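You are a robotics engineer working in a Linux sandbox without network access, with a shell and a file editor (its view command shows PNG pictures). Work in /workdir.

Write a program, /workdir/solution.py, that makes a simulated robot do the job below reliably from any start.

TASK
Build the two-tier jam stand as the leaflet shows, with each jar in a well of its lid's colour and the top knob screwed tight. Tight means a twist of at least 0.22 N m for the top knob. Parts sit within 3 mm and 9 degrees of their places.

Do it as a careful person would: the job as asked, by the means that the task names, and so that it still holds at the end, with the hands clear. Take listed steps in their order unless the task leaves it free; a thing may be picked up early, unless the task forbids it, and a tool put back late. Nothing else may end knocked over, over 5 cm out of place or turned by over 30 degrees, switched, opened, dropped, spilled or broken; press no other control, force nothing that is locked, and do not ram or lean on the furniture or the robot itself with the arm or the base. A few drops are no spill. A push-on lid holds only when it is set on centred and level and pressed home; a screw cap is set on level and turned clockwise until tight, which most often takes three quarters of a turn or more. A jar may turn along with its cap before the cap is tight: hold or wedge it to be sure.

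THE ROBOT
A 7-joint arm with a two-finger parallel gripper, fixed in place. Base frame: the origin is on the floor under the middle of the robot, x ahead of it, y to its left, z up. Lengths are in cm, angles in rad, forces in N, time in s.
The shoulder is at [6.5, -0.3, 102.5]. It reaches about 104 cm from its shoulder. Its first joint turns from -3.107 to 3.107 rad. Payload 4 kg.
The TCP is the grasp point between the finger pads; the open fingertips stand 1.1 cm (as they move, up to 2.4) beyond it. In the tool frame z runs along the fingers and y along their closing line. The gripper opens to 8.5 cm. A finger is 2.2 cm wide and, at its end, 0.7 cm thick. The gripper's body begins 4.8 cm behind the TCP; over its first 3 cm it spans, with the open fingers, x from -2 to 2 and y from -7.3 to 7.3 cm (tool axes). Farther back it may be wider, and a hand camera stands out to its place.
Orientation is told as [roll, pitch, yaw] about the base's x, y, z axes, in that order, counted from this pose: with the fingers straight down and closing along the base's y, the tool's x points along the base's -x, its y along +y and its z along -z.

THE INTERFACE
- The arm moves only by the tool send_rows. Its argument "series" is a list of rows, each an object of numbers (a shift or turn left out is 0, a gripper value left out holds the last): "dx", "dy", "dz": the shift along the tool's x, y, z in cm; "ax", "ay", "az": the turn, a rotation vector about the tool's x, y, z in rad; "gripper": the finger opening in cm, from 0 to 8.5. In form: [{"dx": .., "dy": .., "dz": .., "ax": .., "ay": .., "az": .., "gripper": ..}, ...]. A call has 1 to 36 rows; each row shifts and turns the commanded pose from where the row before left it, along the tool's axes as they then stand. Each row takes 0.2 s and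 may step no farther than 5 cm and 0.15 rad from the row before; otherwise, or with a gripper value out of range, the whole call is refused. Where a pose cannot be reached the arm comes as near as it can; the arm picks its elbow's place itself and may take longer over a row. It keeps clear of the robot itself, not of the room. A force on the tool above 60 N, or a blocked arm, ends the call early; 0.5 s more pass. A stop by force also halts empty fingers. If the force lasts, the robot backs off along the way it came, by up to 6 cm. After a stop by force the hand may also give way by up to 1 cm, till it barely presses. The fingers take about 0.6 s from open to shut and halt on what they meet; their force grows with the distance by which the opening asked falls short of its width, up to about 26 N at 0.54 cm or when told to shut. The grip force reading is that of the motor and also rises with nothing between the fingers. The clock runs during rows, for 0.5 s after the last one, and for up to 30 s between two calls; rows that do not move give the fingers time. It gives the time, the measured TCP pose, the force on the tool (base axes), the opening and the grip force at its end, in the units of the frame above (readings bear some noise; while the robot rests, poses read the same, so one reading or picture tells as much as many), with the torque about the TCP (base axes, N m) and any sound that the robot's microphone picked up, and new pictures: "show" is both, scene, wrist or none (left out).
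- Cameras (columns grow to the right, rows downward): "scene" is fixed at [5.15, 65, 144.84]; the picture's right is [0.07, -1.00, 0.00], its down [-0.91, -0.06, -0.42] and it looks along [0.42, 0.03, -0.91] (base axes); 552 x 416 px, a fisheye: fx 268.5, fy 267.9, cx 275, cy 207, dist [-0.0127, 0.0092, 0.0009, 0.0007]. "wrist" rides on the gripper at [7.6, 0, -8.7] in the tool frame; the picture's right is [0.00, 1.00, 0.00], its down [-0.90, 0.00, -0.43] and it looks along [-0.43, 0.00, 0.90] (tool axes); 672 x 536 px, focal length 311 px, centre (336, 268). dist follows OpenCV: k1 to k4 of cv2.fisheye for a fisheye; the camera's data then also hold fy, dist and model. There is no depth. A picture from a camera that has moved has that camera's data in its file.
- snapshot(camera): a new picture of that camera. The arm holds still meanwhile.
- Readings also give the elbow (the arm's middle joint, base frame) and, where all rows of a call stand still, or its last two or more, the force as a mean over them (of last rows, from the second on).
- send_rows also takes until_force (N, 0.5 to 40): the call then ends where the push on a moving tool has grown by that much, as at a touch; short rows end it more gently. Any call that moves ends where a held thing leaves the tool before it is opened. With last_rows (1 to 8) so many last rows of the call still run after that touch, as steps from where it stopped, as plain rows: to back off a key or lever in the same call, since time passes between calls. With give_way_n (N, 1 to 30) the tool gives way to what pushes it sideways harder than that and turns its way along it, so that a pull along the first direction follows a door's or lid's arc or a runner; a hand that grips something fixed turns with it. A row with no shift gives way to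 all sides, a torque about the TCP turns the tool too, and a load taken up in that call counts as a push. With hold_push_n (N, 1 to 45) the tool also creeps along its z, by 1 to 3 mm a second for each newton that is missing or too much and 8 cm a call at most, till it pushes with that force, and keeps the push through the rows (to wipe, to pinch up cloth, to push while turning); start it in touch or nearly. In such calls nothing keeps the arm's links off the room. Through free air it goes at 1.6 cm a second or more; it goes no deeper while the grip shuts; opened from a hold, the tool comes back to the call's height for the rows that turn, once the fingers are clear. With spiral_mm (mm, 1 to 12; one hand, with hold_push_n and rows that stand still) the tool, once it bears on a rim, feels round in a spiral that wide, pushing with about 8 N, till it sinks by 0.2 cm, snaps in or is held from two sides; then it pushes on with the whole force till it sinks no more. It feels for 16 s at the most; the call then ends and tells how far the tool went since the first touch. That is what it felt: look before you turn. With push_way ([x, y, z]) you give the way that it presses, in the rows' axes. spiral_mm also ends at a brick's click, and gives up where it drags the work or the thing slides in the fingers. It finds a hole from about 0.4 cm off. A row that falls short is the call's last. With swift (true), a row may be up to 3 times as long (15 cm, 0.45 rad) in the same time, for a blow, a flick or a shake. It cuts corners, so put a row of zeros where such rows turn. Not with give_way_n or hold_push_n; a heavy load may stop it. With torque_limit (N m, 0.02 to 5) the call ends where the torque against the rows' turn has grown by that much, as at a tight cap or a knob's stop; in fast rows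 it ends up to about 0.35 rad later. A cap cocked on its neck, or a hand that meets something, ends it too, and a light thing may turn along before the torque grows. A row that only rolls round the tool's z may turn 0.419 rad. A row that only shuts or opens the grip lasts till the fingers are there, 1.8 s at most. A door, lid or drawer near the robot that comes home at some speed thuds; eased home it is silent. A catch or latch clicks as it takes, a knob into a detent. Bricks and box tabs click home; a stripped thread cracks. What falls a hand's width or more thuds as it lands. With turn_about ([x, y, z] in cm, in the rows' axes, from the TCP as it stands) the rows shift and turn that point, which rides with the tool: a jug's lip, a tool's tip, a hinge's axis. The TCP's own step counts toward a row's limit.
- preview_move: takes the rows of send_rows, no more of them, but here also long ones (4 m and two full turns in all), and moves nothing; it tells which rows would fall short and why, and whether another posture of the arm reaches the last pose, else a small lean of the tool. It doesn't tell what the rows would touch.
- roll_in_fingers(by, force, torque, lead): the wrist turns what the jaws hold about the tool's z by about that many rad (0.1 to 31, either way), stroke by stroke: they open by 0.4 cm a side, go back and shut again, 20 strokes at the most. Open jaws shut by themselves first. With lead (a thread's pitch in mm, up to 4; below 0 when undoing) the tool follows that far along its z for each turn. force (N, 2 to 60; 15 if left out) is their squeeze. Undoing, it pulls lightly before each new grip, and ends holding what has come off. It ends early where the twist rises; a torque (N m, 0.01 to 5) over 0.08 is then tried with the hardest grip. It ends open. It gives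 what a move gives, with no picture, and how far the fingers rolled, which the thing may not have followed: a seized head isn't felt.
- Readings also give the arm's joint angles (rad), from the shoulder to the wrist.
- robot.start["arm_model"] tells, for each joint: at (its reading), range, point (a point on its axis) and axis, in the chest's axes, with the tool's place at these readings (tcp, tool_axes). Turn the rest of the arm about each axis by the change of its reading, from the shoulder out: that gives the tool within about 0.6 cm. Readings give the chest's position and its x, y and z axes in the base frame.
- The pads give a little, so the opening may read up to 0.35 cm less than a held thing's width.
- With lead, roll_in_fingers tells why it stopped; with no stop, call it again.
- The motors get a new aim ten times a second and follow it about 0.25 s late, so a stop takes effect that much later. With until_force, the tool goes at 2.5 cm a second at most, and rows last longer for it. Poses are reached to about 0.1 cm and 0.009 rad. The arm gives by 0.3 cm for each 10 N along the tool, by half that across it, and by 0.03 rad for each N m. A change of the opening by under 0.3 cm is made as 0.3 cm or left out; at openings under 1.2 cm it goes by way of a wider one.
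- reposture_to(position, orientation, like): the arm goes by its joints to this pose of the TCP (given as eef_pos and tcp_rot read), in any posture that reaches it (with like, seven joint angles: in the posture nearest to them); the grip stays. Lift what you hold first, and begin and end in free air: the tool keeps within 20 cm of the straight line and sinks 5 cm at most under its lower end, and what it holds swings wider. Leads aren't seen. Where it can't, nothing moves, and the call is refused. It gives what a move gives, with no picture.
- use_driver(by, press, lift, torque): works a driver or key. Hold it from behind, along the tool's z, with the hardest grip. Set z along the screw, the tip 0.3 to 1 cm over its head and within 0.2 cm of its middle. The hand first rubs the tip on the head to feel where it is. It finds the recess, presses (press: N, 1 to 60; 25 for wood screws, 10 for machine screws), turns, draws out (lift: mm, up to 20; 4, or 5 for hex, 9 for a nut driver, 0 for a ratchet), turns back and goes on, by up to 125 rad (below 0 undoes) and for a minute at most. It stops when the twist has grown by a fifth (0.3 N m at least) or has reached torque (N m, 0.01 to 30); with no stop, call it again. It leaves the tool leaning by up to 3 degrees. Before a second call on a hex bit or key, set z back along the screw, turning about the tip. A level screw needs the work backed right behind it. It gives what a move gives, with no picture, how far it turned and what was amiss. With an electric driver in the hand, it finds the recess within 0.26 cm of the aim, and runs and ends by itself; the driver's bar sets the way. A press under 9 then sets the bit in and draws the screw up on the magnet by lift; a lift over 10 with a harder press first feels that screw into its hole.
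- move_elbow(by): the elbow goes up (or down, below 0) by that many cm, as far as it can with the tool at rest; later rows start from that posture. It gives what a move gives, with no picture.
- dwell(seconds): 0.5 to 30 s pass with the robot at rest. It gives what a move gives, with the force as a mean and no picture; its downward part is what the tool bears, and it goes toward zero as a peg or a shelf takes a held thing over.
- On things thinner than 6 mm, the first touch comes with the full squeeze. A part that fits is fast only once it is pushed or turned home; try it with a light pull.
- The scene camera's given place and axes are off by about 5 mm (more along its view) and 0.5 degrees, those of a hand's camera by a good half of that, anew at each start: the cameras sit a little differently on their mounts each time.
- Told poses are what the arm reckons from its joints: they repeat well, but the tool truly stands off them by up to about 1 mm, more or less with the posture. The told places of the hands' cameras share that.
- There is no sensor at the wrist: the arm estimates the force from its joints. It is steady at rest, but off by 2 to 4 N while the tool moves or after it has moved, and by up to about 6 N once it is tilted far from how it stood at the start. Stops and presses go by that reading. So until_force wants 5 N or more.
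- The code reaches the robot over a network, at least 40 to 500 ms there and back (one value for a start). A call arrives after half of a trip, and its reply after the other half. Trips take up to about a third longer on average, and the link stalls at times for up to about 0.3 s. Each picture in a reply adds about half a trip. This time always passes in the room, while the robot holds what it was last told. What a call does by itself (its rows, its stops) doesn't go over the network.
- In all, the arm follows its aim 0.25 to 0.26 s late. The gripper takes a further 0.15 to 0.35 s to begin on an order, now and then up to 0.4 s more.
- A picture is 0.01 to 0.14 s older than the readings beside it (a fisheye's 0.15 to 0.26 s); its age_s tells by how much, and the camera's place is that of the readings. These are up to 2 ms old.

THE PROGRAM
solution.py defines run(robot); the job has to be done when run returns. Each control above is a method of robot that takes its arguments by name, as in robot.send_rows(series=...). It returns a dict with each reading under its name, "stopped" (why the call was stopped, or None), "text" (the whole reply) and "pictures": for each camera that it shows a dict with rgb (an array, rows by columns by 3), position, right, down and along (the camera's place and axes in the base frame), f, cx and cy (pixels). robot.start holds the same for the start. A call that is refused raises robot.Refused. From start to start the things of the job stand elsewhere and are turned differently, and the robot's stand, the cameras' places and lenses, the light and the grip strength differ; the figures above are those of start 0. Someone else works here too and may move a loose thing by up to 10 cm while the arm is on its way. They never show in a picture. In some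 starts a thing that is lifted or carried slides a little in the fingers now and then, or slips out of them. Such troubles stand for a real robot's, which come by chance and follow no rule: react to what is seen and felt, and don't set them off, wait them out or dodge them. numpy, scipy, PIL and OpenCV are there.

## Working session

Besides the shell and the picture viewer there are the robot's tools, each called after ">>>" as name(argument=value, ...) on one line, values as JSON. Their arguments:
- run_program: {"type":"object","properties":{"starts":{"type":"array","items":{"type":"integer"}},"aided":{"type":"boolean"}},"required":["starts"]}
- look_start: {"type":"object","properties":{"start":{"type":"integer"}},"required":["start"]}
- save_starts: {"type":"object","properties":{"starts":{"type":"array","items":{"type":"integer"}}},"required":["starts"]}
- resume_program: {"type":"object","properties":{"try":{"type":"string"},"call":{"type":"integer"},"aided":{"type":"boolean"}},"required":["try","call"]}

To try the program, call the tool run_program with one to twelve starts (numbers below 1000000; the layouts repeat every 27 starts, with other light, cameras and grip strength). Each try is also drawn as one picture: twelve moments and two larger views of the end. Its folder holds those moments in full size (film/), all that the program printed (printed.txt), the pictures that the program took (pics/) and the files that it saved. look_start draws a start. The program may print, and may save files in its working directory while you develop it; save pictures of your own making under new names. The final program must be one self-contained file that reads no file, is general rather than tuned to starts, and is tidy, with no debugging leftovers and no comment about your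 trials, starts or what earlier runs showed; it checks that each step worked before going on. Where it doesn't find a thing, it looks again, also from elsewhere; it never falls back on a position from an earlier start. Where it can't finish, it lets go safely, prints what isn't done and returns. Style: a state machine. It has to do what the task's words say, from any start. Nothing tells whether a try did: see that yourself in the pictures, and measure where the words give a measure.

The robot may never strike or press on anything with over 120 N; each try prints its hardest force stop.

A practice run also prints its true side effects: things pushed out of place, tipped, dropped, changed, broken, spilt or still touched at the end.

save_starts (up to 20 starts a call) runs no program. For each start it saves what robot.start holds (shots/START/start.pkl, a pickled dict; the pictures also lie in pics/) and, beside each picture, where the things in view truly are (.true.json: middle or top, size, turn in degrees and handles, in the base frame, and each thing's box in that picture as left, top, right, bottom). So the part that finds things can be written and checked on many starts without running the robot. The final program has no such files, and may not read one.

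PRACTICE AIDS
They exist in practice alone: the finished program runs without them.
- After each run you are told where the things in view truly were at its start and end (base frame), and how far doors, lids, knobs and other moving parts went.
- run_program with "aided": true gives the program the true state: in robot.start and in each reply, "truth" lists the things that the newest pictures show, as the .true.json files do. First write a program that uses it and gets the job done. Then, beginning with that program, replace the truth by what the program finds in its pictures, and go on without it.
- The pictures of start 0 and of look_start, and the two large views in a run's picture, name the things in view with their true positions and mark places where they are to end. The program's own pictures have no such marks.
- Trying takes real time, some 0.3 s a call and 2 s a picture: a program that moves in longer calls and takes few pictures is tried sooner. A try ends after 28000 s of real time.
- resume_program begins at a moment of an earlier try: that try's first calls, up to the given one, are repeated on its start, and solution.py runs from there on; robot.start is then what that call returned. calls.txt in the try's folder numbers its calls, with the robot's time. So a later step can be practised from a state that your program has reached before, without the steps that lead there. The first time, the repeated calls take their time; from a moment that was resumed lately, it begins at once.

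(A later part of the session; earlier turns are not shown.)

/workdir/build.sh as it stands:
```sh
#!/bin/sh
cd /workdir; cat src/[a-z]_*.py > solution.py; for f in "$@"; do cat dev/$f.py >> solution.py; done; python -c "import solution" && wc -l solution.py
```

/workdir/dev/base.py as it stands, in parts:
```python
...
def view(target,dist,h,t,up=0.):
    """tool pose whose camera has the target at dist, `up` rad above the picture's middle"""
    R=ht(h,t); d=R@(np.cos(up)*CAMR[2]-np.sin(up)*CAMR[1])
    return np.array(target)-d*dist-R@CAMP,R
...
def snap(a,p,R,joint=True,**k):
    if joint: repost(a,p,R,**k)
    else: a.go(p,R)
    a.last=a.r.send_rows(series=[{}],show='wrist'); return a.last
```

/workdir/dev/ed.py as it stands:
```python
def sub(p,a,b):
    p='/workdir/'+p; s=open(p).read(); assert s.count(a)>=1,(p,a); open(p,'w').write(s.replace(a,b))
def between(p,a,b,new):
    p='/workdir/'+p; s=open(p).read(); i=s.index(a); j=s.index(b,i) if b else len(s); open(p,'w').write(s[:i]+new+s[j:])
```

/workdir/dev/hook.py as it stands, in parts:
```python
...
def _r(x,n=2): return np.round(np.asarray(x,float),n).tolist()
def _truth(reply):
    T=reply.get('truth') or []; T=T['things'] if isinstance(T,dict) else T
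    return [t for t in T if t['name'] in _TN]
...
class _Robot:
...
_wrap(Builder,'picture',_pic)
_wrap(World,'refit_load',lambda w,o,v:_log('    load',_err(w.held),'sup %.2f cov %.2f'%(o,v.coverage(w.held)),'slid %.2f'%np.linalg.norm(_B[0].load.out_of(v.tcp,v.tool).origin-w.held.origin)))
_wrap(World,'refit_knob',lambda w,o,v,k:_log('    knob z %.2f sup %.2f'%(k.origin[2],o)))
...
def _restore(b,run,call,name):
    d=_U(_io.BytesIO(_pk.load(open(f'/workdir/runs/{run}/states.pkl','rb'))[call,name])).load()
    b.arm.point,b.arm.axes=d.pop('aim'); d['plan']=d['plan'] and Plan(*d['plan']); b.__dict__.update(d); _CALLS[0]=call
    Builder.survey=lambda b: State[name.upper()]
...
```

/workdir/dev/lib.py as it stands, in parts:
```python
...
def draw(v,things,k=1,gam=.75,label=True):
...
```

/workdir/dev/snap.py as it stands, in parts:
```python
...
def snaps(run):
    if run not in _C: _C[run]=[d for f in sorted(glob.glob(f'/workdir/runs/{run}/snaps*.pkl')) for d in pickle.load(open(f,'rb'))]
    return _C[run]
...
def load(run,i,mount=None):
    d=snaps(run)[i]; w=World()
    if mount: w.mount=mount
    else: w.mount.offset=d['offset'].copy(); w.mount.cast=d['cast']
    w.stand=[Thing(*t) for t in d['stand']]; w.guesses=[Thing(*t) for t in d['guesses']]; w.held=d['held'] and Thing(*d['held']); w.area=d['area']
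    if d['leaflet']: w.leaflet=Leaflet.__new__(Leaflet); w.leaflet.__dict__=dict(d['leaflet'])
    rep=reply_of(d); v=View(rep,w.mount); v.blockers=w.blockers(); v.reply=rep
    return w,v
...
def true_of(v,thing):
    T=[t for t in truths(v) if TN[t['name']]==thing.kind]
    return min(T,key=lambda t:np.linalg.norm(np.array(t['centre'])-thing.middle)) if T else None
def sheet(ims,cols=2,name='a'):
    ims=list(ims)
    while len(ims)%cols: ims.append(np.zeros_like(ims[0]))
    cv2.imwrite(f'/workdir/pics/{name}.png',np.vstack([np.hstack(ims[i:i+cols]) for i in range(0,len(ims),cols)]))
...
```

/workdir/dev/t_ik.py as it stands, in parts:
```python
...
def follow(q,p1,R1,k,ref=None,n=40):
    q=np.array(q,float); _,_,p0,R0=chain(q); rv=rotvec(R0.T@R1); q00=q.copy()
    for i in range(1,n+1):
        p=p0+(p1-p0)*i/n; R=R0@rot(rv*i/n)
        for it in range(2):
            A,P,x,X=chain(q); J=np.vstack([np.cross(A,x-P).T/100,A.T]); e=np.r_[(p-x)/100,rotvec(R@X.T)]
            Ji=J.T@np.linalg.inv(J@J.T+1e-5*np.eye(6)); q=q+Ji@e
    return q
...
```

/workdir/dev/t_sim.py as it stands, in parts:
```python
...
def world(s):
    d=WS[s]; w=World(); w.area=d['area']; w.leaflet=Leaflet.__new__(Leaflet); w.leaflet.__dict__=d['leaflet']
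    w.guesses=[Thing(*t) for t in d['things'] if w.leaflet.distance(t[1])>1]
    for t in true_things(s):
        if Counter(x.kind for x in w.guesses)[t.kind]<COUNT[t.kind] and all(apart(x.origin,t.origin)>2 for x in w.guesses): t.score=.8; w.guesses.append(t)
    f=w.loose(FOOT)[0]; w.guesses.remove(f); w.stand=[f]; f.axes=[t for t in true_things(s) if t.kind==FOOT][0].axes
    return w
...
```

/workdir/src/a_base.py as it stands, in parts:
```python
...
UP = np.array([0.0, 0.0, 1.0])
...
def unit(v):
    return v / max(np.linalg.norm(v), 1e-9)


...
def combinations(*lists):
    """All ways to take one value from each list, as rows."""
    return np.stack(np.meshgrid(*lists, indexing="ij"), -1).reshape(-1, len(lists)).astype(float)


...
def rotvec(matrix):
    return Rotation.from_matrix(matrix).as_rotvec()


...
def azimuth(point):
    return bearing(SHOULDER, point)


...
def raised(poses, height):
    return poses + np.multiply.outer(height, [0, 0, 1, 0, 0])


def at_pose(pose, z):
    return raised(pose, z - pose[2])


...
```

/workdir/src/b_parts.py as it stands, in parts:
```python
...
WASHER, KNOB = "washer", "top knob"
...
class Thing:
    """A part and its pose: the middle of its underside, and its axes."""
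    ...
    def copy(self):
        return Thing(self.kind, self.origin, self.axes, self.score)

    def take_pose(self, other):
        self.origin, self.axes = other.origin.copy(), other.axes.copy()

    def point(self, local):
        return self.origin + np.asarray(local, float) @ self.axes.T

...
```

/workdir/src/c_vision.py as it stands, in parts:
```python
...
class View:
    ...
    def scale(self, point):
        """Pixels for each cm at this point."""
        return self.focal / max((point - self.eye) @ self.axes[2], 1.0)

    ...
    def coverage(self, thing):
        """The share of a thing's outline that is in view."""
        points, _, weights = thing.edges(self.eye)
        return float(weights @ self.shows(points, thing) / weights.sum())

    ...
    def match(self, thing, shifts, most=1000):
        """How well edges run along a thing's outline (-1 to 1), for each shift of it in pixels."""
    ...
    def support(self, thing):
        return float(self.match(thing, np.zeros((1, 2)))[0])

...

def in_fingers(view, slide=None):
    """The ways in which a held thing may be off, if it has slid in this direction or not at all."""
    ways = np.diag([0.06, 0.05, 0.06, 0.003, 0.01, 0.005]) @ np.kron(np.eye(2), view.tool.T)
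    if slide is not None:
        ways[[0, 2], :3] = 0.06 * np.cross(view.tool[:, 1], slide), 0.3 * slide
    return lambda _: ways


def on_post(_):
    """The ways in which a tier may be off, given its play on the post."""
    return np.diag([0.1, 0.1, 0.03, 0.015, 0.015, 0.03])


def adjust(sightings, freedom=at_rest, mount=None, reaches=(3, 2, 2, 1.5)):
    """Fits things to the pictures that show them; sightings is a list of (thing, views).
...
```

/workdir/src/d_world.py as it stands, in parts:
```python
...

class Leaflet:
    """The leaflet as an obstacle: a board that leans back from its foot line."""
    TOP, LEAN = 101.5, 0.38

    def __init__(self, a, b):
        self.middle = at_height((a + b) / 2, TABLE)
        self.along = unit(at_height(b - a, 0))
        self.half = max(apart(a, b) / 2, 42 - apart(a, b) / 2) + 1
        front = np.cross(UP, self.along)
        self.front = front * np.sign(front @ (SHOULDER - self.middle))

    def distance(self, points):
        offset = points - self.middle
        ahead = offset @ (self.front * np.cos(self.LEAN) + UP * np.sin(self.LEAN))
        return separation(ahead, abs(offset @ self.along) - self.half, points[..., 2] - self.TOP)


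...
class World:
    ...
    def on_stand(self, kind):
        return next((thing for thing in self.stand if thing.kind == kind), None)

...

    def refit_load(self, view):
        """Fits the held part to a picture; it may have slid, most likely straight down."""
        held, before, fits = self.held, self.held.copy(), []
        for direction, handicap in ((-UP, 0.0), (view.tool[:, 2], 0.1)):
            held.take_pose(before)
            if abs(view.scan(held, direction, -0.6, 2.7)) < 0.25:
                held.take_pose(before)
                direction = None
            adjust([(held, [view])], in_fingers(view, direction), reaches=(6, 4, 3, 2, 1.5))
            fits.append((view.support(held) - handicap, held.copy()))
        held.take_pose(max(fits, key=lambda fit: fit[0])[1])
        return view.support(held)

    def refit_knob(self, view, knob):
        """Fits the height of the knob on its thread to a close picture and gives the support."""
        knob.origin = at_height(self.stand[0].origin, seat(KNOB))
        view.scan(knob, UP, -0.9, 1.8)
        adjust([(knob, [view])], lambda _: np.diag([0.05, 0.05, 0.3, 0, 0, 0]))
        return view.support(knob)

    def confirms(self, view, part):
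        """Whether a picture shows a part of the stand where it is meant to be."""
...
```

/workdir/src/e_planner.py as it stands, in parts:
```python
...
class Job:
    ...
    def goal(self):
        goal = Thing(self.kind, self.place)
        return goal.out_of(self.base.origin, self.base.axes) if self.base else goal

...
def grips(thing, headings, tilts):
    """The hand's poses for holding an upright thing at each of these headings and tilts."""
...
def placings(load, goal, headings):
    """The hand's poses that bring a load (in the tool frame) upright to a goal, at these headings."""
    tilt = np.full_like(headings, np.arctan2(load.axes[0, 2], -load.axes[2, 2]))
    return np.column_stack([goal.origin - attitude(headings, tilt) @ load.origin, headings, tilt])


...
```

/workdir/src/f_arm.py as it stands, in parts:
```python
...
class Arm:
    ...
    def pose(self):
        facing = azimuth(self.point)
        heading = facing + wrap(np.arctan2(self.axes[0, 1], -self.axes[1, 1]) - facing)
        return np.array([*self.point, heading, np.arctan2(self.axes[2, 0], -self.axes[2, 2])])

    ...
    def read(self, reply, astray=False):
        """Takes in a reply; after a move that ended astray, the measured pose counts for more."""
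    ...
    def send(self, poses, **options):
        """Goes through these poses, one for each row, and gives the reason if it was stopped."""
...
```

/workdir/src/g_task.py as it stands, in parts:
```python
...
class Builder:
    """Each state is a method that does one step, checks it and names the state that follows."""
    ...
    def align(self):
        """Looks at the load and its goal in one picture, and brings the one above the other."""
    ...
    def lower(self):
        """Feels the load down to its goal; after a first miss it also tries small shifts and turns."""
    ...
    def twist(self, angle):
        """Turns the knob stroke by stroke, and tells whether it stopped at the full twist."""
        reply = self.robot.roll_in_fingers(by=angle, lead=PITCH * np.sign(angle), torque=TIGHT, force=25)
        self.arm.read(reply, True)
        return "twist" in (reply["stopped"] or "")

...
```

View /workdir/pics/a.png

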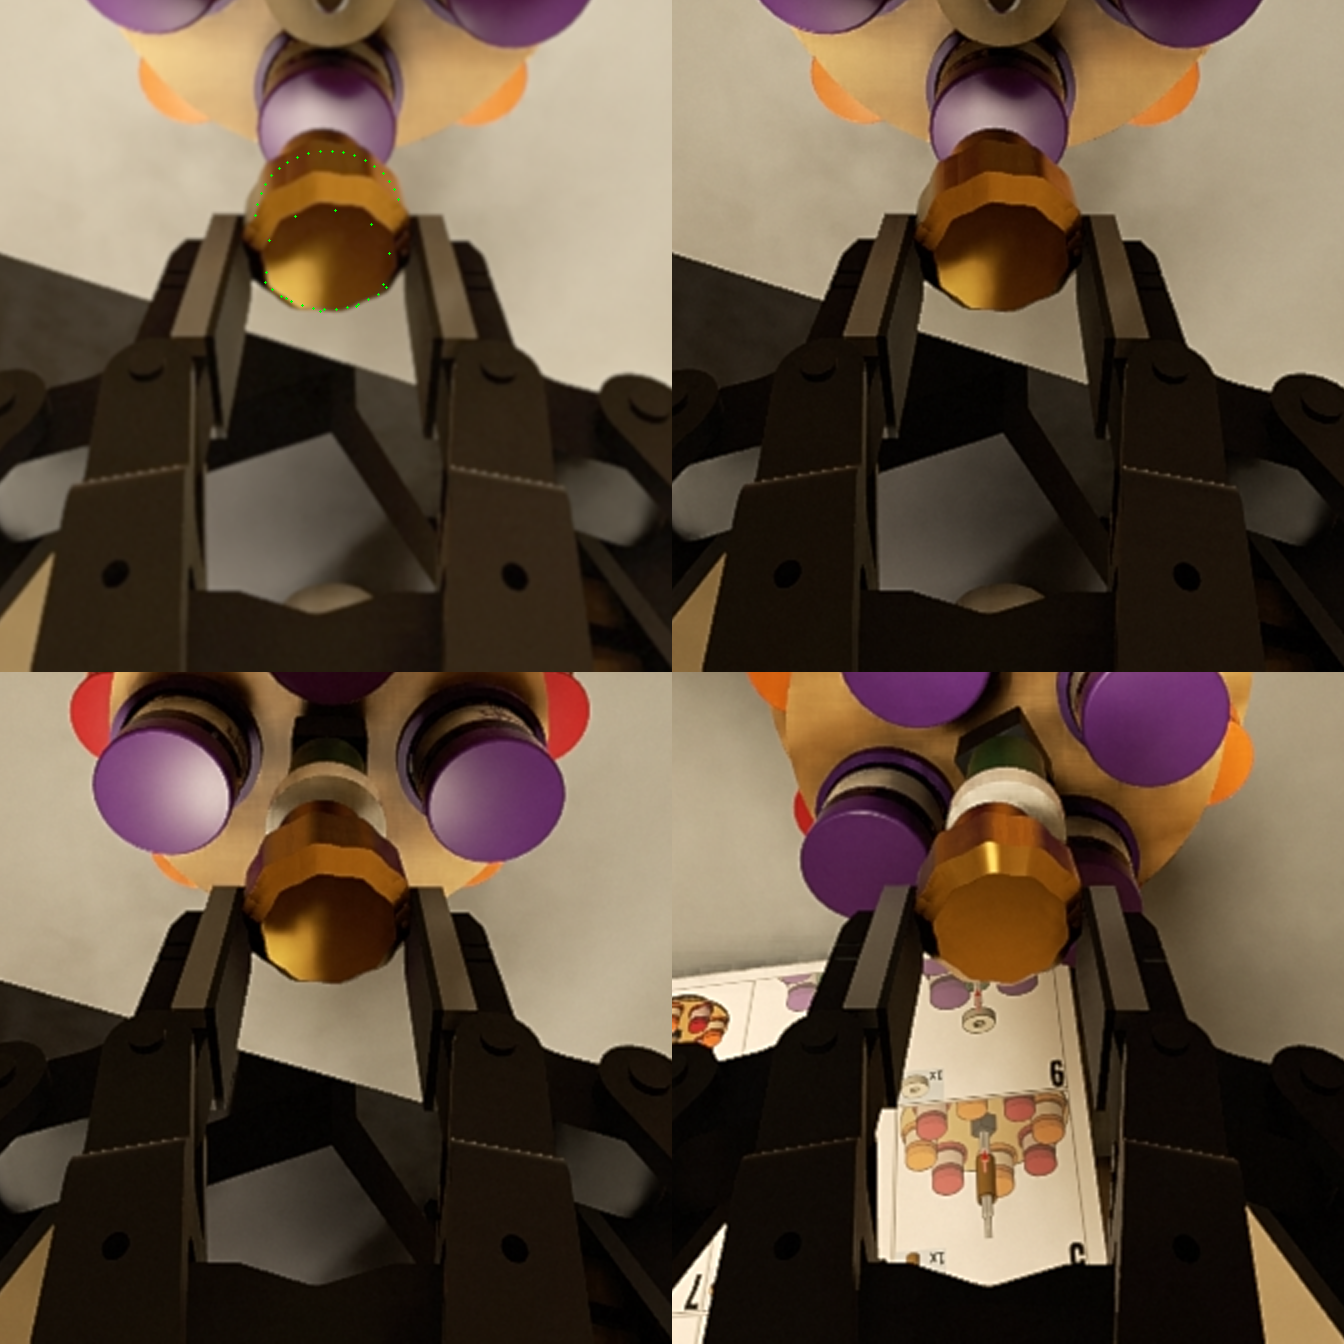

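```bash
cd /workdir && cat dev/t_slide.py; ls runs/01[45]*/snaps*.pkl; grep -n " slid " runs/01[45]_start[0234]/log.txt | awk '$NF>0.25' | cut -c1-160; python - <<'E'
import sys; sys.argv=['x']
exec(open('/workdir/dev/snap.py').read())
for r in ('014_start0','015_start2','015_start3','015_start4'):
    S=snaps(r); print(r,len(S),[(i,d['held'][0][:3]) for i,d in enumerate(S) if d['held']])
E
```

```text
exec(open('/workdir/dev/snap.py').read().split("if __name__")[0])
from collections import defaultdict
H=defaultdict(list)
for run in ['015_start%d'%i for i in range(6)]:
    S=snaps(run); last=None
    for i,d in enumerate(S[:100]):
        if d['state']=='align' and last!='align':
            w,v=load(run,i); t=w.held; o=t.copy(); t0=time.time(); sup=w.refit_load(v); base=t.copy(); tr=true_of(v,t)
            r=['%.2f'%np.linalg.norm(base.origin-o.origin)+('(%.2f)'%np.linalg.norm(t.middle-tr['centre']) if tr else '')]
            for dz in (.3,.5,1,1.6):
                t.take_pose(o); t.origin[2]+=dz; w.refit_load(v); r.append('%.2f'%np.linalg.norm(t.origin-base.origin))
            H[t.kind].append(' '.join(r))
        last=d['state']
for k,v in H.items(): print(k,' | '.join(v))
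runs/014_start0/snaps.pkl
runs/015_start2/snaps.pkl
runs/015_start3/snaps.pkl
runs/015_start4/snaps.pkl
014_start0 34 [(20, 'bla'), (21, 'bla'), (22, 'bla'), (23, 'bla'), (24, 'bla'), (25, 'bla'), (26, 'bla'), (27, 'bra'), (31, 'foo'), (32, 'foo'), (33, 'foo')]
015_start2 32 [(14, 'pur'), (18, 'red'), (28, 'bla')]
015_start3 39 [(14, 'gre'), (24, 'bla'), (28, 'lar'), (29, 'lar'), (33, 'red')]
015_start4 81 [(14, 'red'), (28, 'pur'), (32, 'top'), (36, 'bla'), (40, 'lar'), (44, 'red'), (48, 'ora'), (49, 'ora'), (50, 'ora'), (51, 'ora'), (52, 'ora'), (53, 'ora'), (54, 'ora'), (55, 'ora'), (56, 'ora'), (57, 'ora'), (58, 'ora'), (59, 'ora'), (60, 'ora'), (61, 'ora'), (62, 'ora'), (63, 'ora'), (64, 'ora'), (65, 'ora'), (66, 'ora'), (67, 'ora'), (68, 'ora'), (69, 'ora'), (70, 'ora'), (71, 'ora'), (72, 'ora'), (73, 'ora'), (74, 'ora'), (75, 'ora'), (76, 'ora'), (77, 'ora'), (78, 'ora'), (79, 'ora'), (80, 'ora')]
```

```bash
cd /workdir && cat > dev/t_free.py <<'E'
exec(open('/workdir/dev/snap.py').read().split("if __name__")[0])
def free_fit(w,view):
    held=w.held; before=held.copy()
    ray=unit(held.middle-view.eye); fits=[]
    shifts=combinations((-1,0,1),np.arange(-50,30,1.0))
    for depth in np.arange(-0.6,2.8,0.15):
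        held.origin=before.origin+depth*ray
        s=view.match(held,shifts,130); k=np.argmax(s)
        anchor=held.point(held.height*UP*0.8) if held.radius<5 else held.middle
        sh=shifts[k]/view.scale(anchor)
        fits.append((s[k],held.origin+sh[0]*view.axes[0]+sh[1]*view.axes[1]))
    out=[]
    for s,o in sorted(fits,key=lambda f:-f[0])[:3]:
        held.take_pose(before); held.origin=o
        ways=np.diag([0.4,0.05,0.4,0.003,0.06,0.005])@np.kron(np.eye(2),view.tool.T)
        adjust([(held,[view])],lambda _:ways,reaches=(5,4,3,2,1.5,1.5))
        out.append((view.support(held),held.copy()))
    held.take_pose(max(out,key=lambda f:f[0])[1]); return view.support(held)
C=[('014_start0',i) for i in(20,27)]+[('015_start2',i) for i in(14,18,28)]+[('015_start3',i) for i in(14,24,28,33)]+[('015_start4',i) for i in(14,28,32,36,40,44,48,52)]+[('017_start3',0)]
if __name__=='__main__':
  ims=[]
  for run,i in C:
    w,v=load(run,i); t=w.held; o=t.copy(); tr=true_of(v,t); s0=v.support(t)
    f=lambda m:np.round((m-o.middle)@v.tool,2)
    s1=w.refit_load(v); a=f(t.middle); t.take_pose(o); t0=time.time(); s2=free_fit(w,v)
    print(run,i,t.kind[:5],'nom %.2f'%s0,'old %.2f'%s1,a,'free %.2f'%s2,f(t.middle),'rot %.1f'%np.degrees(rotvec(t.axes@o.axes.T)@v.tool[:,1]),'true',tr and (f(np.array(tr['centre'])),tr.get('tilt')),'%.1fs'%(time.time()-t0))
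    ims.append(draw(v,[t],k=2,label=False)[450:900,447:897])
  sheet(ims,6)
E
python dev/t_free.py
```

```text
014_start0 20 black nom 0.43 old 0.60 [ 0.02  0.07 -0.04] free 0.70 [ 0.23  0.1  -0.33] rot 0.5 true (array([0.15, 0.01, 0.05]), 0) 0.0s
014_start0 27 brass nom 0.39 old 0.47 [ 0.03 -0.04  0.02] free 0.48 [ 0.1  -0.05 -0.02] rot 0.7 true None 0.0s
015_start2 14 purpl nom 0.73 old 0.90 [ 0.09  0.05 -0.05] free 0.89 [ 0.11  0.05 -0.08] rot -1.0 true (array([0.09, 0.03, 0.07]), 0) 0.0s
015_start2 18 red j nom 0.93 old 0.95 [ 0.01  0.04 -0.02] free 0.96 [ 0.18  0.04 -0.21] rot -2.1 true (array([0.08, 0.03, 0.08]), 0) 0.0s
015_start2 28 black nom 0.58 old 0.65 [ 0.05  0.02 -0.05] free 0.69 [ 0.22  0.02 -0.27] rot 0.0 true (array([ 0.11, -0.08,  0.03]), 1) 0.0s
015_start3 14 green nom 0.39 old 0.40 [-0.02  0.05 -0.02] free 0.43 [ 0.14  0.06 -0.19] rot -0.2 true None 0.0s
015_start3 24 black nom 0.61 old 0.65 [ 0.02  0.04 -0.04] free 0.67 [ 0.13  0.03 -0.17] rot 0.6 true (array([ 0.06, -0.07,  0.1 ]), 0) 0.0s
015_start3 28 large nom 0.54 old 0.67 [ 0.04  0.06 -0.04] free 0.67 [ 0.05  0.07 -0.05] rot 0.0 true (array([ 0.02, -0.02,  0.05]), 0) 0.1s
015_start3 33 red j nom 0.59 old 0.87 [ 0.04  0.05 -0.11] free 0.85 [ 0.08  0.06 -0.16] rot -0.1 true (array([ 0.05, -0.09,  0.04]), 0) 0.0s
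015_start4 14 red j nom 0.72 old 0.86 [ 0.02  0.05 -0.03] free 0.86 [ 0.17  0.06 -0.21] rot -2.4 true (array([0.02, 0.08, 0.07]), 0) 0.0s
015_start4 28 purpl nom 0.87 old 0.94 [ 0.04  0.06 -0.04] free 0.96 [ 0.23  0.07 -0.24] rot -2.2 true (array([0.04, 0.06, 0.05]), 0) 0.0s
015_start4 32 top k nom 0.49 old 0.59 [0.03 0.06 0.01] free 0.60 [ 0.1   0.08 -0.05] rot 0.9 true None 0.0s
015_start4 36 black nom 0.62 old 0.74 [ 0.02  0.04 -0.05] free 0.76 [ 0.15  0.06 -0.22] rot 0.0 true (array([ 0.04,  0.  , -0.04]), 0) 0.0s
015_start4 40 large nom 0.61 old 0.69 [ 0.06  0.02 -0.03] free 0.69 [ 0.08  0.02 -0.04] rot 0.0 true (array([0.06, 0.03, 0.04]), 0) 0.1s
015_start4 44 red j nom 0.81 old 0.91 [ 0.02  0.02 -0.09] free 0.92 [ 0.04  0.03 -0.12] rot -1.1 true (array([-0.  , -0.03,  0.01]), 0) 0.0s
015_start4 48 orang nom 0.20 old 0.80 [0.04 0.02 1.74] free 0.80 [0.04 0.02 1.73] rot -0.8 true (array([0.  , 0.03, 1.89]), 0) 0.0s
015_start4 52 orang nom 0.40 old 0.78 [-0.03 -0.02  1.68] free 0.79 [-0.08 -0.02  1.72] rot -1.9 true (array([-0.1 , -0.08,  1.88]), 1) 0.0s
017_start3 0 top k nom 0.04 old 0.50 [0.   0.05 1.63] free 0.65 [0.61 0.02 0.87] rot -0.4 true None 0.1s
```

View /workdir/pics/a.png

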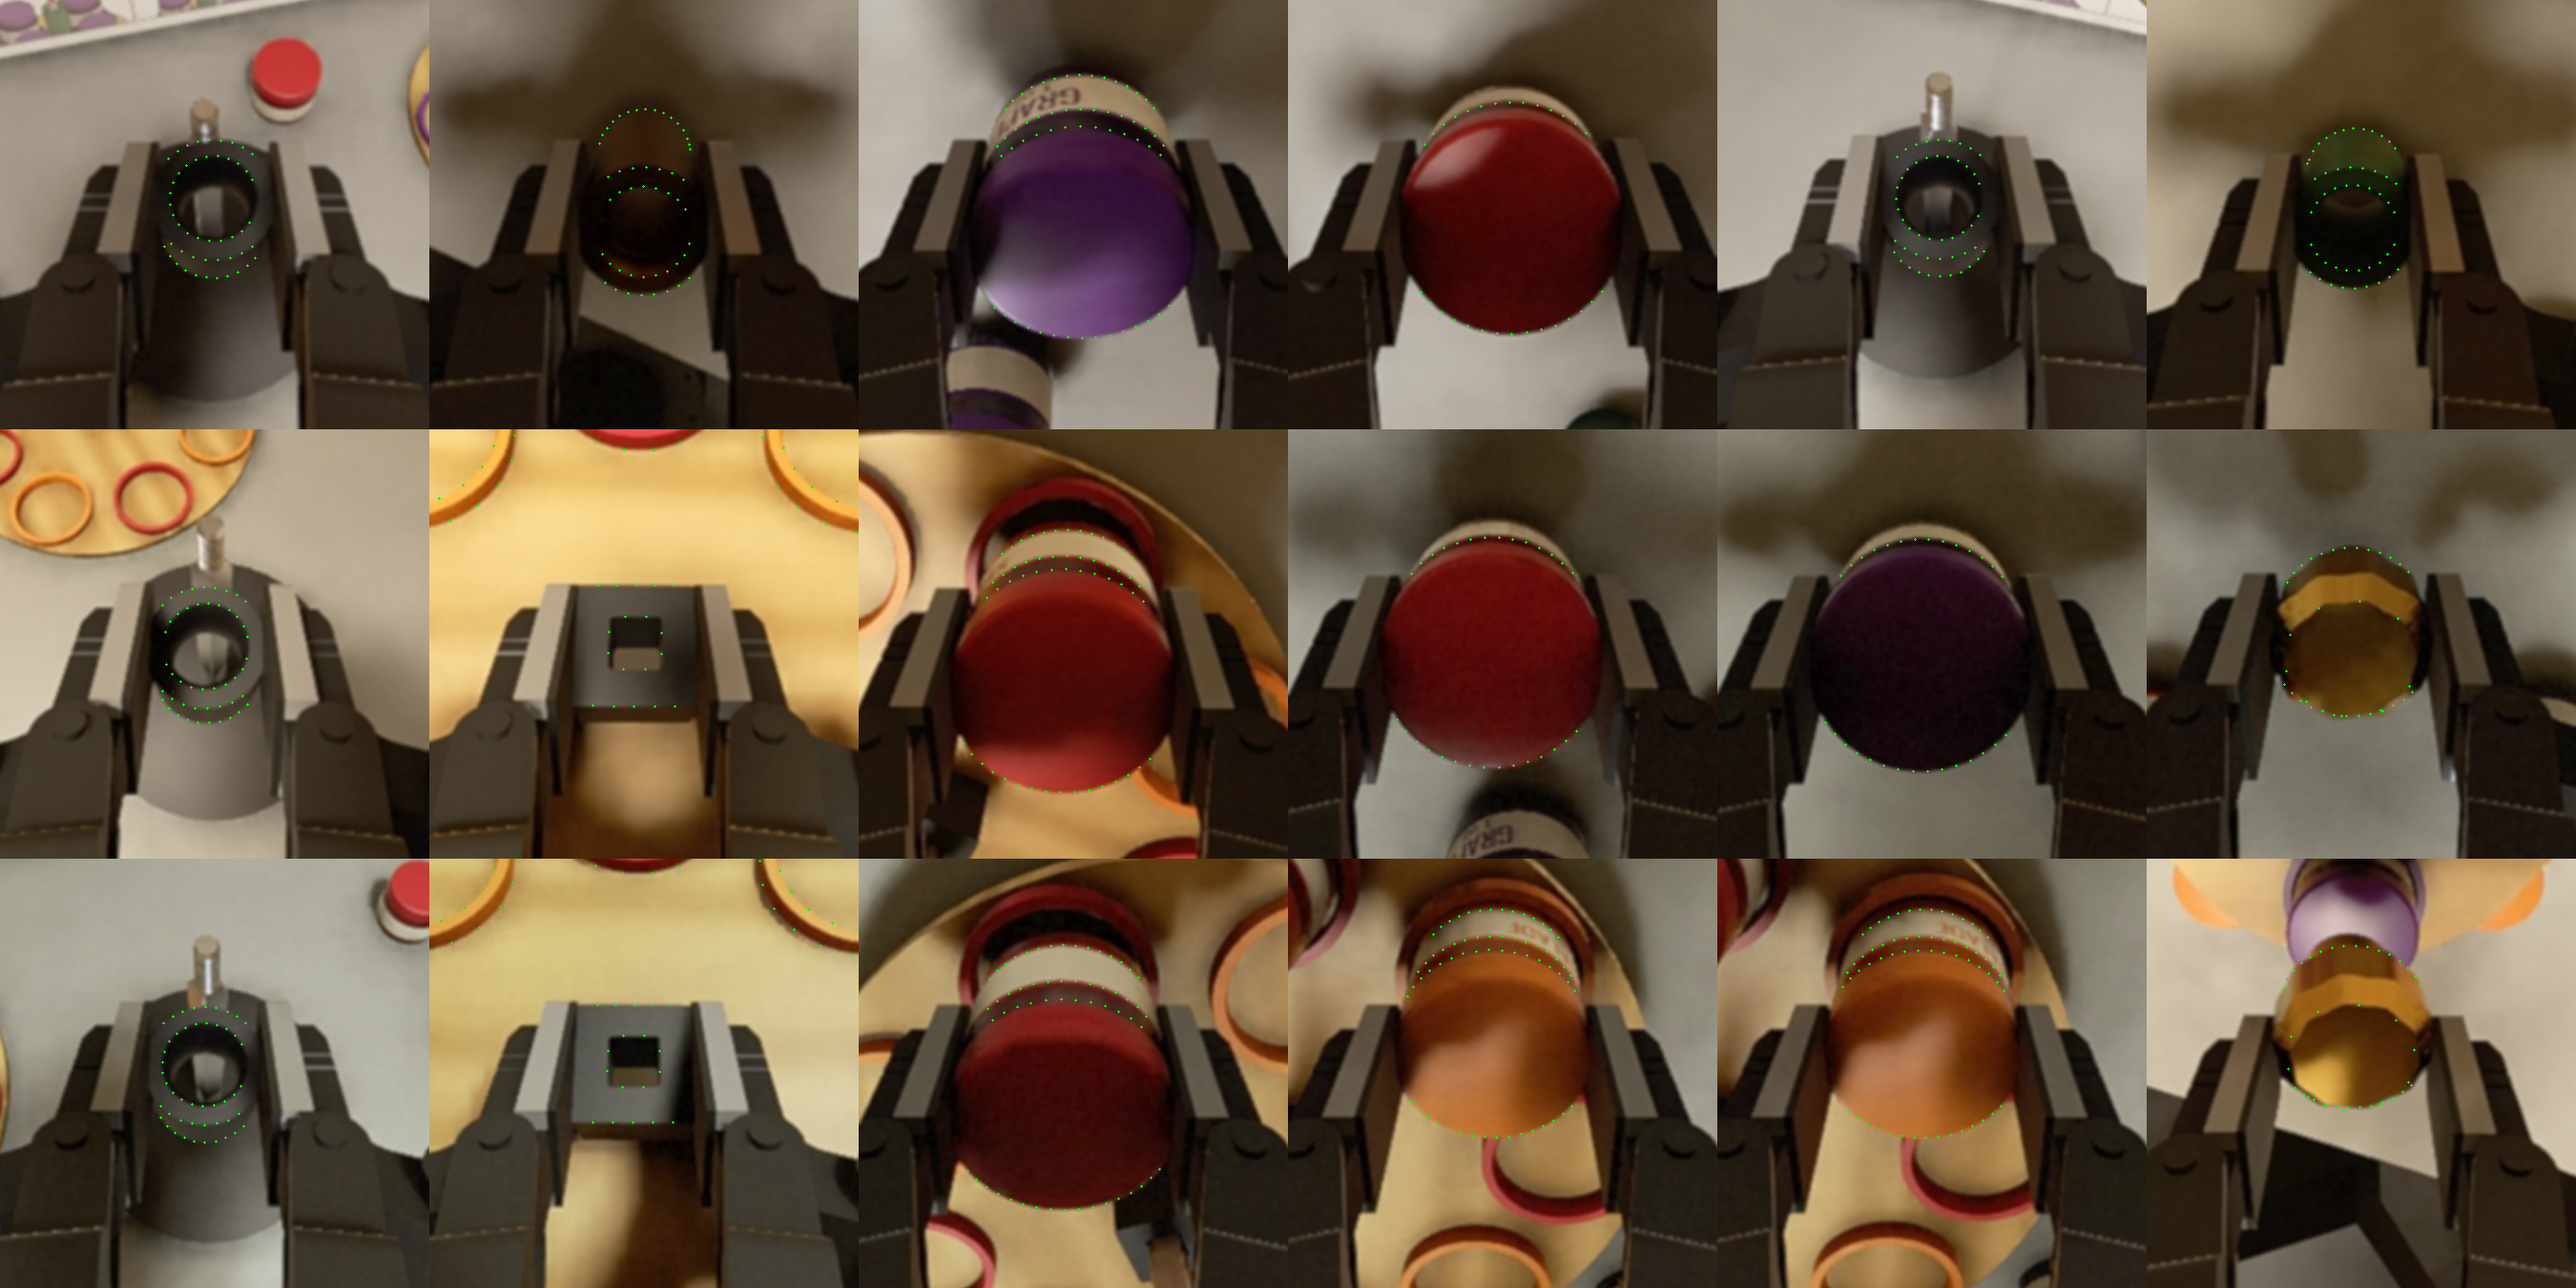

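```bash
cd /workdir && python - <<'E'
exec(open('/workdir/dev/ed.py').read())
between('src/c_vision.py','def in_fingers(view','def on_post','''def in_fingers(view, slid):
    """The ways in which a held thing may be off, if it has slid between the pads or not."""
    shift, turn = (0.4, 0.04) if slid else (0.06, 0.01)
    return lambda _: np.diag([shift, 0.05, shift, 0.003, turn, 0.005]) @ np.kron(np.eye(2), view.tool.T)


''')
between('src/d_world.py','    def refit_load','    def refit_knob','''    def refit_load(self, view):
        """Fits the held part to a picture, and tells whether it has slid in the fingers."""
        held, before = self.held, self.held.copy()
        ray, shifts, starts = unit(held.middle - view.eye), combinations((-1, 0, 1), range(-50, 30)), []
        for depth in np.arange(-0.6, 2.8, 0.15):
            held.origin = before.origin + depth * ray
            scores = view.match(held, shifts, 130)
            starts.append((scores.max(), held.origin + shifts[scores.argmax()] @ view.axes[:2] / view.scale(held.middle)))
        fits = []
        for _, origin in [(1, before.origin)] + sorted(starts, key=lambda start: -start[0])[:3]:
            held.origin, held.axes = origin, before.axes
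            adjust([(held, [view])], in_fingers(view, bool(fits)), reaches=(6, 4, 3, 2, 1.5, 1.5))
            fits.append(Thing(held.kind, held.origin, held.axes, view.support(held)))
        firm, free = fits[0], max(fits[1:], key=lambda fit: fit.score)
        slid = (free.score - firm.score) * np.linalg.norm(free.middle - firm.middle) > 0.045
        held.take_pose(free if slid else firm)
        held.origin += slid * EDGE_SPREAD * ray
        held.score = free.score
        return bool(slid)

''')
sub('src/d_world.py','''class Leaflet:''','''EDGE_SPREAD = 0.15  # blurred edges make a held part seem nearer by this much


class Leaflet:''')
sub('dev/hook.py',"'sup %.2f cov %.2f'%(o,v.coverage(w.held)),'slid","o,'sup %.2f cov %.2f'%(w.held.score,v.coverage(w.held)),'slid")
E
cat > dev/exp.py <<'E'

def run(robot):
    b=_B[0]=Builder(_Robot(robot)); _restore(b,'016_start3',469,'align'); arm=b.arm
    def shot(n):
        rep=b.robot.send_rows(series=[{},{},{}],show='scene')
        print(n,rep['eef_pos'],rep['contact_force'],rep['moment'],rep['grip_width'],_r(rep['joint angles'],1),[(t['name'],t['centre'],t.get('tilt')) for t in _truth(rep) if 'knob' in t['name']])
    def turn(by,dz,**k):
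        p=arm.pose; n=int(abs(by)/0.14)+1
        P=placings(b.load,b.job.goal(),p[3]+by*np.arange(1,n+1)/n); P[:,2]=p[2]+dz*np.arange(1,n+1)/n
        print(' turn',by,arm.send(list(P),**k))
    try:
        b.align(); print(b.lower()); shot(2)
        turn(2.6,0); shot(3)
        arm.follow([raised(arm.pose,-0.08)],1.0)
        for i in range(5):
            turn(-1.0,-0.02,torque_limit=0.3); shot(4+i)
            p=arm.pose
            print(' pull',arm.send([raised(p,0.1*k) for k in range(1,8)],until_force=7),arm.reply['eef_pos'],arm.reply['contact_force'])
            arm.follow([p],1.0)
    finally:
        _pk.dump(_SNAP,open('snaps000.pkl','wb'))
E
./build.sh hook exp
```

```text
2215 solution.py
```

>>> resume_program(try="016_start3", call=469, aided=true)

```text
start 3: the program ran to its end; ended at 1259 s after 28 calls; force stops 0; side effects: js knob is still touched; picture: runs/018_start3/film.png
truly, at the start (base frame, cm): jam stand foot middle [49.3, 49.9, 84.3], turned -48.0 degrees; large tier middle [18.5, 71.4, 75.4], turned -40.0 degrees; small tier middle [57.6, 32.7, 75.4], turned -38.0 degrees; strawberry jam jar middle [74.1, 2.7, 76.1], turned -72.0 degrees; marmalade jar middle [77.8, 22.2, 76.1], turned 160.0 degrees; strawberry jam jar middle [31.4, 39.9, 76.1], turned -113.0 degrees; marmalade jar middle [44.9, 11.4, 76.1], turned -100.0 degrees; strawberry jam jar middle [51.2, 20.2, 76.1], turned 34.0 degrees; marmalade jar middle [37.6, 21.6, 76.1], turned -100.0 degrees; strawberry jam jar middle [65.9, -4.3, 76.1], turned 42.0 degrees; marmalade jar middle [62.0, 13.0, 76.1], turned -103.0 degrees; grape jelly jar middle [13.3, 48.8, 76.1], turned 60.0 degrees; grape jelly jar middle [57.1, 6.9, 76.1], turned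 -22.0 degrees; grape jelly jar middle [44.9, 24.9, 76.1], turned 78.0 degrees; grape jelly jar middle [41.5, 40.4, 76.1], turned 124.0 degrees; short black sleeve middle [23.2, 48.4, 75.0], turned -23.0 degrees
truly, at the end (base frame, cm): large tier middle [32.8, 56.0, 79.4], turned -25.0 degrees; small tier middle [32.9, 56.0, 87.4], turned -27.0 degrees; strawberry jam jar middle [40.7, 52.3, 80.8], turned -24.0 degrees; marmalade jar middle [24.6, 53.1, 80.8], turned -145.0 degrees; marmalade jar middle [41.1, 58.9, 80.8], turned -12.0 degrees; strawberry jam jar middle [25.0, 59.7, 80.8], turned 88.0 degrees; strawberry jam jar middle [29.2, 48.1, 80.8], turned 138.0 degrees; marmalade jar middle [35.7, 47.8, 80.8], turned -60.0 degrees; grape jelly jar middle [28.5, 58.2, 88.8], turned 79.0 degrees; grape jelly jar middle [30.6, 51.6, 88.8], turned 30.0 degrees; grape jelly jar middle [37.3, 53.7, 88.8], turned 135.0 degrees; grape jelly jar middle [35.1, 60.4, 88.8], turned 110.0 degrees; green sleeve middle [32.8, 56.0, 90.5], turned 64.0 degrees; thick washer middle [32.9, 56.1, 92.6], turned 160.0 degrees; top knob middle [32.8, 56.0, 95.5], turned -46.0 degrees; jam stand leaflet middle [66.6, 59.2, 87.3], turned -48.0 degrees
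State.TIGHTEN
2 [32.67, 55.37, 98.44] [-0.5, -1.6, -0.3] [0.02, -0.16, -0.16] 3.33 [1.2, 0.8, 0.1, 0.9, -0.1, 1.5, 0.0] []
 turn 2.6 None
3 [33.63, 56.4, 98.49] [1.2, 5.1, -2.5] [0.07, -0.09, -0.8] 3.4 [1.0, 0.9, -0.4, 0.8, 0.3, 1.6, 2.4] []
 turn -1.0 None
4 [33.68, 55.59, 98.44] [4.3, 7.0, -1.1] [-0.17, -0.15, -0.11] 3.4 [1.0, 0.8, -0.2, 0.8, 0.2, 1.5, 1.5] []
 pull stopped in row 7: the force on the tool changed by as much as was asked; the commanded pose now lies on the row's line, as far along as the tool got [33.68, 55.59, 98.44] [3.1, 6.8, -3.2]
 turn -1.0 None
5 [33.0, 55.07, 98.44] [6.1, 2.6, -3.6] [-0.09, -0.32, -0.1] 3.4 [1.1, 0.8, -0.0, 0.9, 0.0, 1.5, 0.6] []
 pull stopped in row 7: the force on the tool changed by as much as was asked; the commanded pose now lies on the row's line, as far along as the tool got [33.0, 55.08, 98.45] [1.4, 0.9, -1.4]
 turn -1.0 None
6 [32.27, 55.41, 98.43] [-3.9, -4.9, 1.5] [-0.25, -0.17, -0.04] 3.4 [1.2, 0.8, 0.2, 0.9, -0.1, 1.5, -0.4] []
 pull stopped in row 6: the force on the tool changed by as much as was asked; the commanded pose now lies on the row's line, as far along as the tool got [32.25, 55.36, 98.42] [-0.7, -0.8, -0.6]
 turn -1.0 None
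7 [32.07, 56.26, 98.41] [-7.1, -2.6, -1.0] [-0.02, 0.08, -0.06] 3.4 [1.3, 0.8, 0.3, 0.8, -0.2, 1.5, -1.3] []
 pull stopped in row 7: the force on the tool changed by as much as was asked; the commanded pose now lies on the row's line, as far along as the tool got [32.06, 56.22, 98.4] [-0.7, -0.3, -0.6]
 turn -1.0 None
8 [32.61, 56.78, 98.4] [-3.8, 5.8, -3.5] [0.07, -0.11, 0.02] 3.4 [1.3, 0.9, 0.5, 0.8, -0.4, 1.6, -2.2] []
 pull stopped in row 7: the force on the tool changed by as much as was asked; the commanded pose now lies on the row's line, as far along as the tool got [32.61, 56.79, 98.4] [-1.5, 0.4, -1.8]
```

```bash
cd /workdir && cat > dev/exp.py <<'E'

def run(robot):
    b=_B[0]=Builder(_Robot(robot)); _restore(b,'016_start3',469,'align'); arm=b.arm
    def turn(by,dz,**k):
        p=arm.pose; n=int(abs(by)/0.14)+1
        P=placings(b.load,b.job.goal(),p[3]+by*np.arange(1,n+1)/n); P[:,2]=p[2]+dz*np.arange(1,n+1)/n
        return arm.send(list(P),**k)
    def pull():
        p=arm.pose; s=arm.send([raised(p,0.1*k) for k in range(1,9)],until_force=7); z=arm.reply['eef_pos'][2]
        arm.follow([p],1.0); return bool(s),round(z-p[2],2)
    b.align(); h0=arm.pose[3]; z0=arm.pose[2]
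    for h in (0,1.3,2.5,-1.0):
        turn(h0+h-arm.pose[3]+1e-3,0); b.heading=h0+h
        print(h,b.lower(),arm.reply['eef_pos'],pull())
        arm.follow([raised(arm.pose,-0.08)],1.0); tot=0
        for i in range(3):
            s=turn(-0.5,-0.01,torque_limit=0.3); tot+=0.5; r=pull(); print('  ',tot,s,r,arm.reply['contact_force'],arm.width)
            if r[0]: break
        turn(tot,0.1)
        for i in range(4):
            r=pull(); print('   back',r)
            if not r[0]: break
            turn(0.3,0.02)
        else: return
        arm.follow([at_pose(arm.pose,z0)],1.0)
E
./build.sh hook exp
```

```text
2219 solution.py
```

>>> resume_program(try="016_start3", call=469, aided=true)

```text
start 3: the program ran to its end; ended at 1353 s after 83 calls; force stops 0; side effects: js knob is still touched; picture: runs/019_start3/film.png
truly, at the start (base frame, cm): jam stand foot middle [49.3, 49.9, 84.3], turned -48.0 degrees; large tier middle [18.5, 71.4, 75.4], turned -40.0 degrees; small tier middle [57.6, 32.7, 75.4], turned -38.0 degrees; strawberry jam jar middle [74.1, 2.7, 76.1], turned -72.0 degrees; marmalade jar middle [77.8, 22.2, 76.1], turned 160.0 degrees; strawberry jam jar middle [31.4, 39.9, 76.1], turned -113.0 degrees; marmalade jar middle [44.9, 11.4, 76.1], turned -100.0 degrees; strawberry jam jar middle [51.2, 20.2, 76.1], turned 34.0 degrees; marmalade jar middle [37.6, 21.6, 76.1], turned -100.0 degrees; strawberry jam jar middle [65.9, -4.3, 76.1], turned 42.0 degrees; marmalade jar middle [62.0, 13.0, 76.1], turned -103.0 degrees; grape jelly jar middle [13.3, 48.8, 76.1], turned 60.0 degrees; grape jelly jar middle [57.1, 6.9, 76.1], turned -22.0 degrees; grape jelly jar middle [44.9, 24.9, 76.1], turned 78.0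 degrees; grape jelly jar middle [41.5, 40.4, 76.1], turned 124.0 degrees; short black sleeve middle [23.2, 48.4, 75.0], turned -23.0 degrees
truly, at the end (base frame, cm): large tier middle [32.9, 56.0, 79.4], turned -26.0 degrees; small tier middle [32.9, 56.0, 87.4], turned -27.0 degrees; strawberry jam jar middle [40.8, 52.2, 80.8], turned -24.0 degrees; marmalade jar middle [24.7, 53.1, 80.8], turned -146.0 degrees; strawberry jam jar middle [36.7, 63.8, 80.8], turned -95.0 degrees; marmalade jar middle [41.2, 58.8, 80.8], turned -12.0 degrees; strawberry jam jar middle [25.1, 59.7, 80.8], turned 88.0 degrees; marmalade jar middle [30.0, 64.2, 80.8], turned -64.0 degrees; strawberry jam jar middle [29.2, 48.1, 80.8], turned 138.0 degrees; marmalade jar middle [35.7, 47.8, 80.8], turned -60.0 degrees; grape jelly jar middle [28.5, 58.2, 88.8], turned 79.0 degrees; grape jelly jar middle [30.7, 51.6, 88.8], turned 30.0 degrees; grape jelly jar middle [37.4, 53.6, 88.8], turned 135.0 degrees; grape jelly jar middle [35.2, 60.4, 88.8], turned 109.0 degrees; green sleeve middle [32.9, 56.0, 90.5], turned 64.0 degrees; thick washer middle [32.9, 56.0, 92.6], turned 159.0 degrees
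0 State.TIGHTEN [32.64, 55.35, 98.49] (False, np.float64(0.8))
   0.5 None (True, np.float64(0.05)) [-1.8, 0.8, -1.7] 3.37
   back (True, np.float64(-0.05))
   back (False, np.float64(0.85))
1.3 State.TIGHTEN [33.46, 55.5, 98.48] (False, np.float64(0.75))
   0.5 None (True, np.float64(0.05)) [0.2, 1.2, -0.4] 3.33
   back (True, np.float64(-0.04))
   back (True, np.float64(0.7))
   back (False, np.float64(0.67))
2.5 State.CARRY [33.48, 56.1, 100.08] (False, np.float64(0.73))
   0.5 None (False, np.float64(0.81)) [0.0, 1.0, -0.3] 3.4
   1.0 None (False, np.float64(0.76)) [0.3, 1.1, -1.6] 3.4
   1.5 None (False, np.float64(0.83)) [-0.2, 1.5, -0.2] 3.4
   back (False, np.float64(0.82))
-1.0 State.TIGHTEN [32.06, 55.86, 98.48] (False, np.float64(0.81))
   0.5 None (True, np.float64(0.06)) [-3.2, 2.2, -1.3] 3.37
   back (False, np.float64(0.79))
```

```bash
cd /workdir && cat > dev/exp.py <<'E'

def run(robot):
    b=_B[0]=Builder(_Robot(robot)); _restore(b,'016_start5',479,'tighten'); arm=b.arm
    def st(n): r=arm.reply; print(n,r['time_s'],r['eef_pos'],r['tcp_rot'],r['contact_force'],r['moment'],r['grip_width'],_r(r['joint angles'],2),r['text'][r['text'].find('fingers rolled'):][:150].replace('\n','|'))
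    st('start')
    arm.follow([grips(b.world.on_stand(KNOB), arm.pose[3:4], [0.0])[0]],1.0); st('centred')
    for i in range(3):
        b.twist(1.5); st('roll')
E
./build.sh hook exp
```

```text
2202 solution.py
```

>>> resume_program(try="016_start5", call=479, aided=true)

```text
start 5: the program ran to its end; ended at 1333 s after 4 calls; force stops 0; side effects: none; picture: runs/020_start5/film.png
truly, at the start (base frame, cm): jam stand foot middle [51.0, 30.5, 84.3], turned -54.0 degrees; large tier middle [38.9, 54.7, 75.4], turned -45.0 degrees; small tier middle [81.8, 16.0, 75.4], turned -46.0 degrees; strawberry jam jar middle [65.3, -8.1, 76.1], turned -60.0 degrees; marmalade jar middle [59.9, -13.9, 76.1], turned 147.0 degrees; strawberry jam jar middle [74.4, -1.3, 76.1], turned 30.0 degrees; marmalade jar middle [45.0, 8.4, 76.1], turned 124.0 degrees; strawberry jam jar middle [30.5, 20.5, 76.1], turned -103.0 degrees; marmalade jar middle [54.6, 12.3, 76.1], turned 64.0 degrees; strawberry jam jar middle [49.1, 0.0, 76.1], turned 31.0 degrees; marmalade jar middle [74.2, 26.5, 76.1], turned 26.0 degrees; grape jelly jar middle [59.6, 19.9, 76.1], turned 89.0 degrees; grape jelly jar middle [85.1, 1.3, 76.1], turned -75.0 degrees; grape jelly jar middle [69.9, -19.8, 76.1], turned 39.0 degrees; grape jelly jar middle [63.8, 37.1, 76.1], turned 104.0 degrees; short black sleeve middle [20.8, 44.4, 75.0], turned 120.0 degrees
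truly, at the end (base frame, cm): large tier middle [51.0, 30.5, 79.4], turned -54.0 degrees; small tier middle [51.0, 30.5, 87.4], turned -50.0 degrees; strawberry jam jar middle [44.0, 25.5, 80.8], turned -49.0 degrees; marmalade jar middle [42.4, 31.8, 80.8], turned -157.0 degrees; strawberry jam jar middle [45.9, 37.5, 80.8], turned 78.0 degrees; marmalade jar middle [52.3, 39.2, 80.8], turned 168.0 degrees; strawberry jam jar middle [58.0, 35.6, 80.8], turned -117.0 degrees; strawberry jam jar middle [56.1, 23.5, 80.8], turned 69.0 degrees; marmalade jar middle [49.8, 21.9, 80.8], turned 31.0 degrees; grape jelly jar middle [54.1, 26.7, 88.8], turned 68.0 degrees; grape jelly jar middle [47.8, 34.4, 88.8], turned -37.0 degrees; grape jelly jar middle [47.1, 27.4, 88.8], turned 90.0 degrees; grape jelly jar middle [54.7, 33.7, 88.8], turned 106.0 degrees; green sleeve middle [51.0, 30.6, 90.5], turned 63.0 degrees; thick washer middle [51.0, 30.6, 92.6], turned -31.0 degrees; top knob middle [51.0, 30.5, 94.9], turned -97.0 degrees
start 1279.2 [50.97, 30.52, 97.18] [0.004, 0.01, 0.859] [-1.2, 0.9, -0.2] [-0.14, -0.09, 0.11] 4.96 [0.88, 0.65, 0.53, 1.24, -0.32, 1.34, -2.64] ]
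centred 1280.4 [50.95, 30.5, 97.06] [0.01, 0.009, 0.858] [-1.3, 0.5, -0.2] [-0.15, -0.14, 0.12] 4.96 [0.87, 0.65, 0.53, 1.25, -0.32, 1.34, -2.64] ]
roll 1302.8 [50.97, 30.66, 97.02] [0.002, -0.009, 1.455] [0.0, 0.0, 0.5] [-0.16, 0.17, 0.05] 5.03 [0.8, 0.62, 0.38, 1.26, -0.24, 1.3, -2.11] fingers rolled: 1.501|strokes: 2
roll 1318.0 [50.97, 30.59, 97.04] [-0.002, -0.012, 0.998] [-1.2, 0.8, 0.0] [-0.18, -0.04, 0.06] 4.96 [0.86, 0.63, 0.49, 1.27, -0.3, 1.3, -2.52] fingers rolled: 1.501|strokes: 2
roll 1332.8 [50.91, 30.59, 97.02] [0.002, -0.011, 0.545] [-0.7, 0.6, -0.4] [-0.08, -0.02, 0.21] 5.03 [0.92, 0.65, 0.6, 1.28, -0.36, 1.31, -2.93] fingers rolled: 1.501|strokes: 2
```

```bash
cd /workdir && cat > dev/exp.py <<'E'

def run(robot):
    b=_B[0]=Builder(_Robot(robot)); _restore(b,'016_start5',479,'tighten'); arm=b.arm
    def st(n): r=arm.reply; print(n,r['time_s'],r['eef_pos'],r['tcp_rot'],r['contact_force'],r['moment'],r['grip_width'],_r(r['joint angles'],2),r['text'][r['text'].find('fingers rolled'):][:150].replace('\n','|'))
    k=b.world.on_stand(KNOB)
    for i in range(4):
        arm.follow([grips(k, [azimuth(k.origin)+2.0], [0.0])[0]]); st('centred')
        b.twist(4.0); st('roll')
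E
./build.sh hook exp
```

```text
2202 solution.py
```

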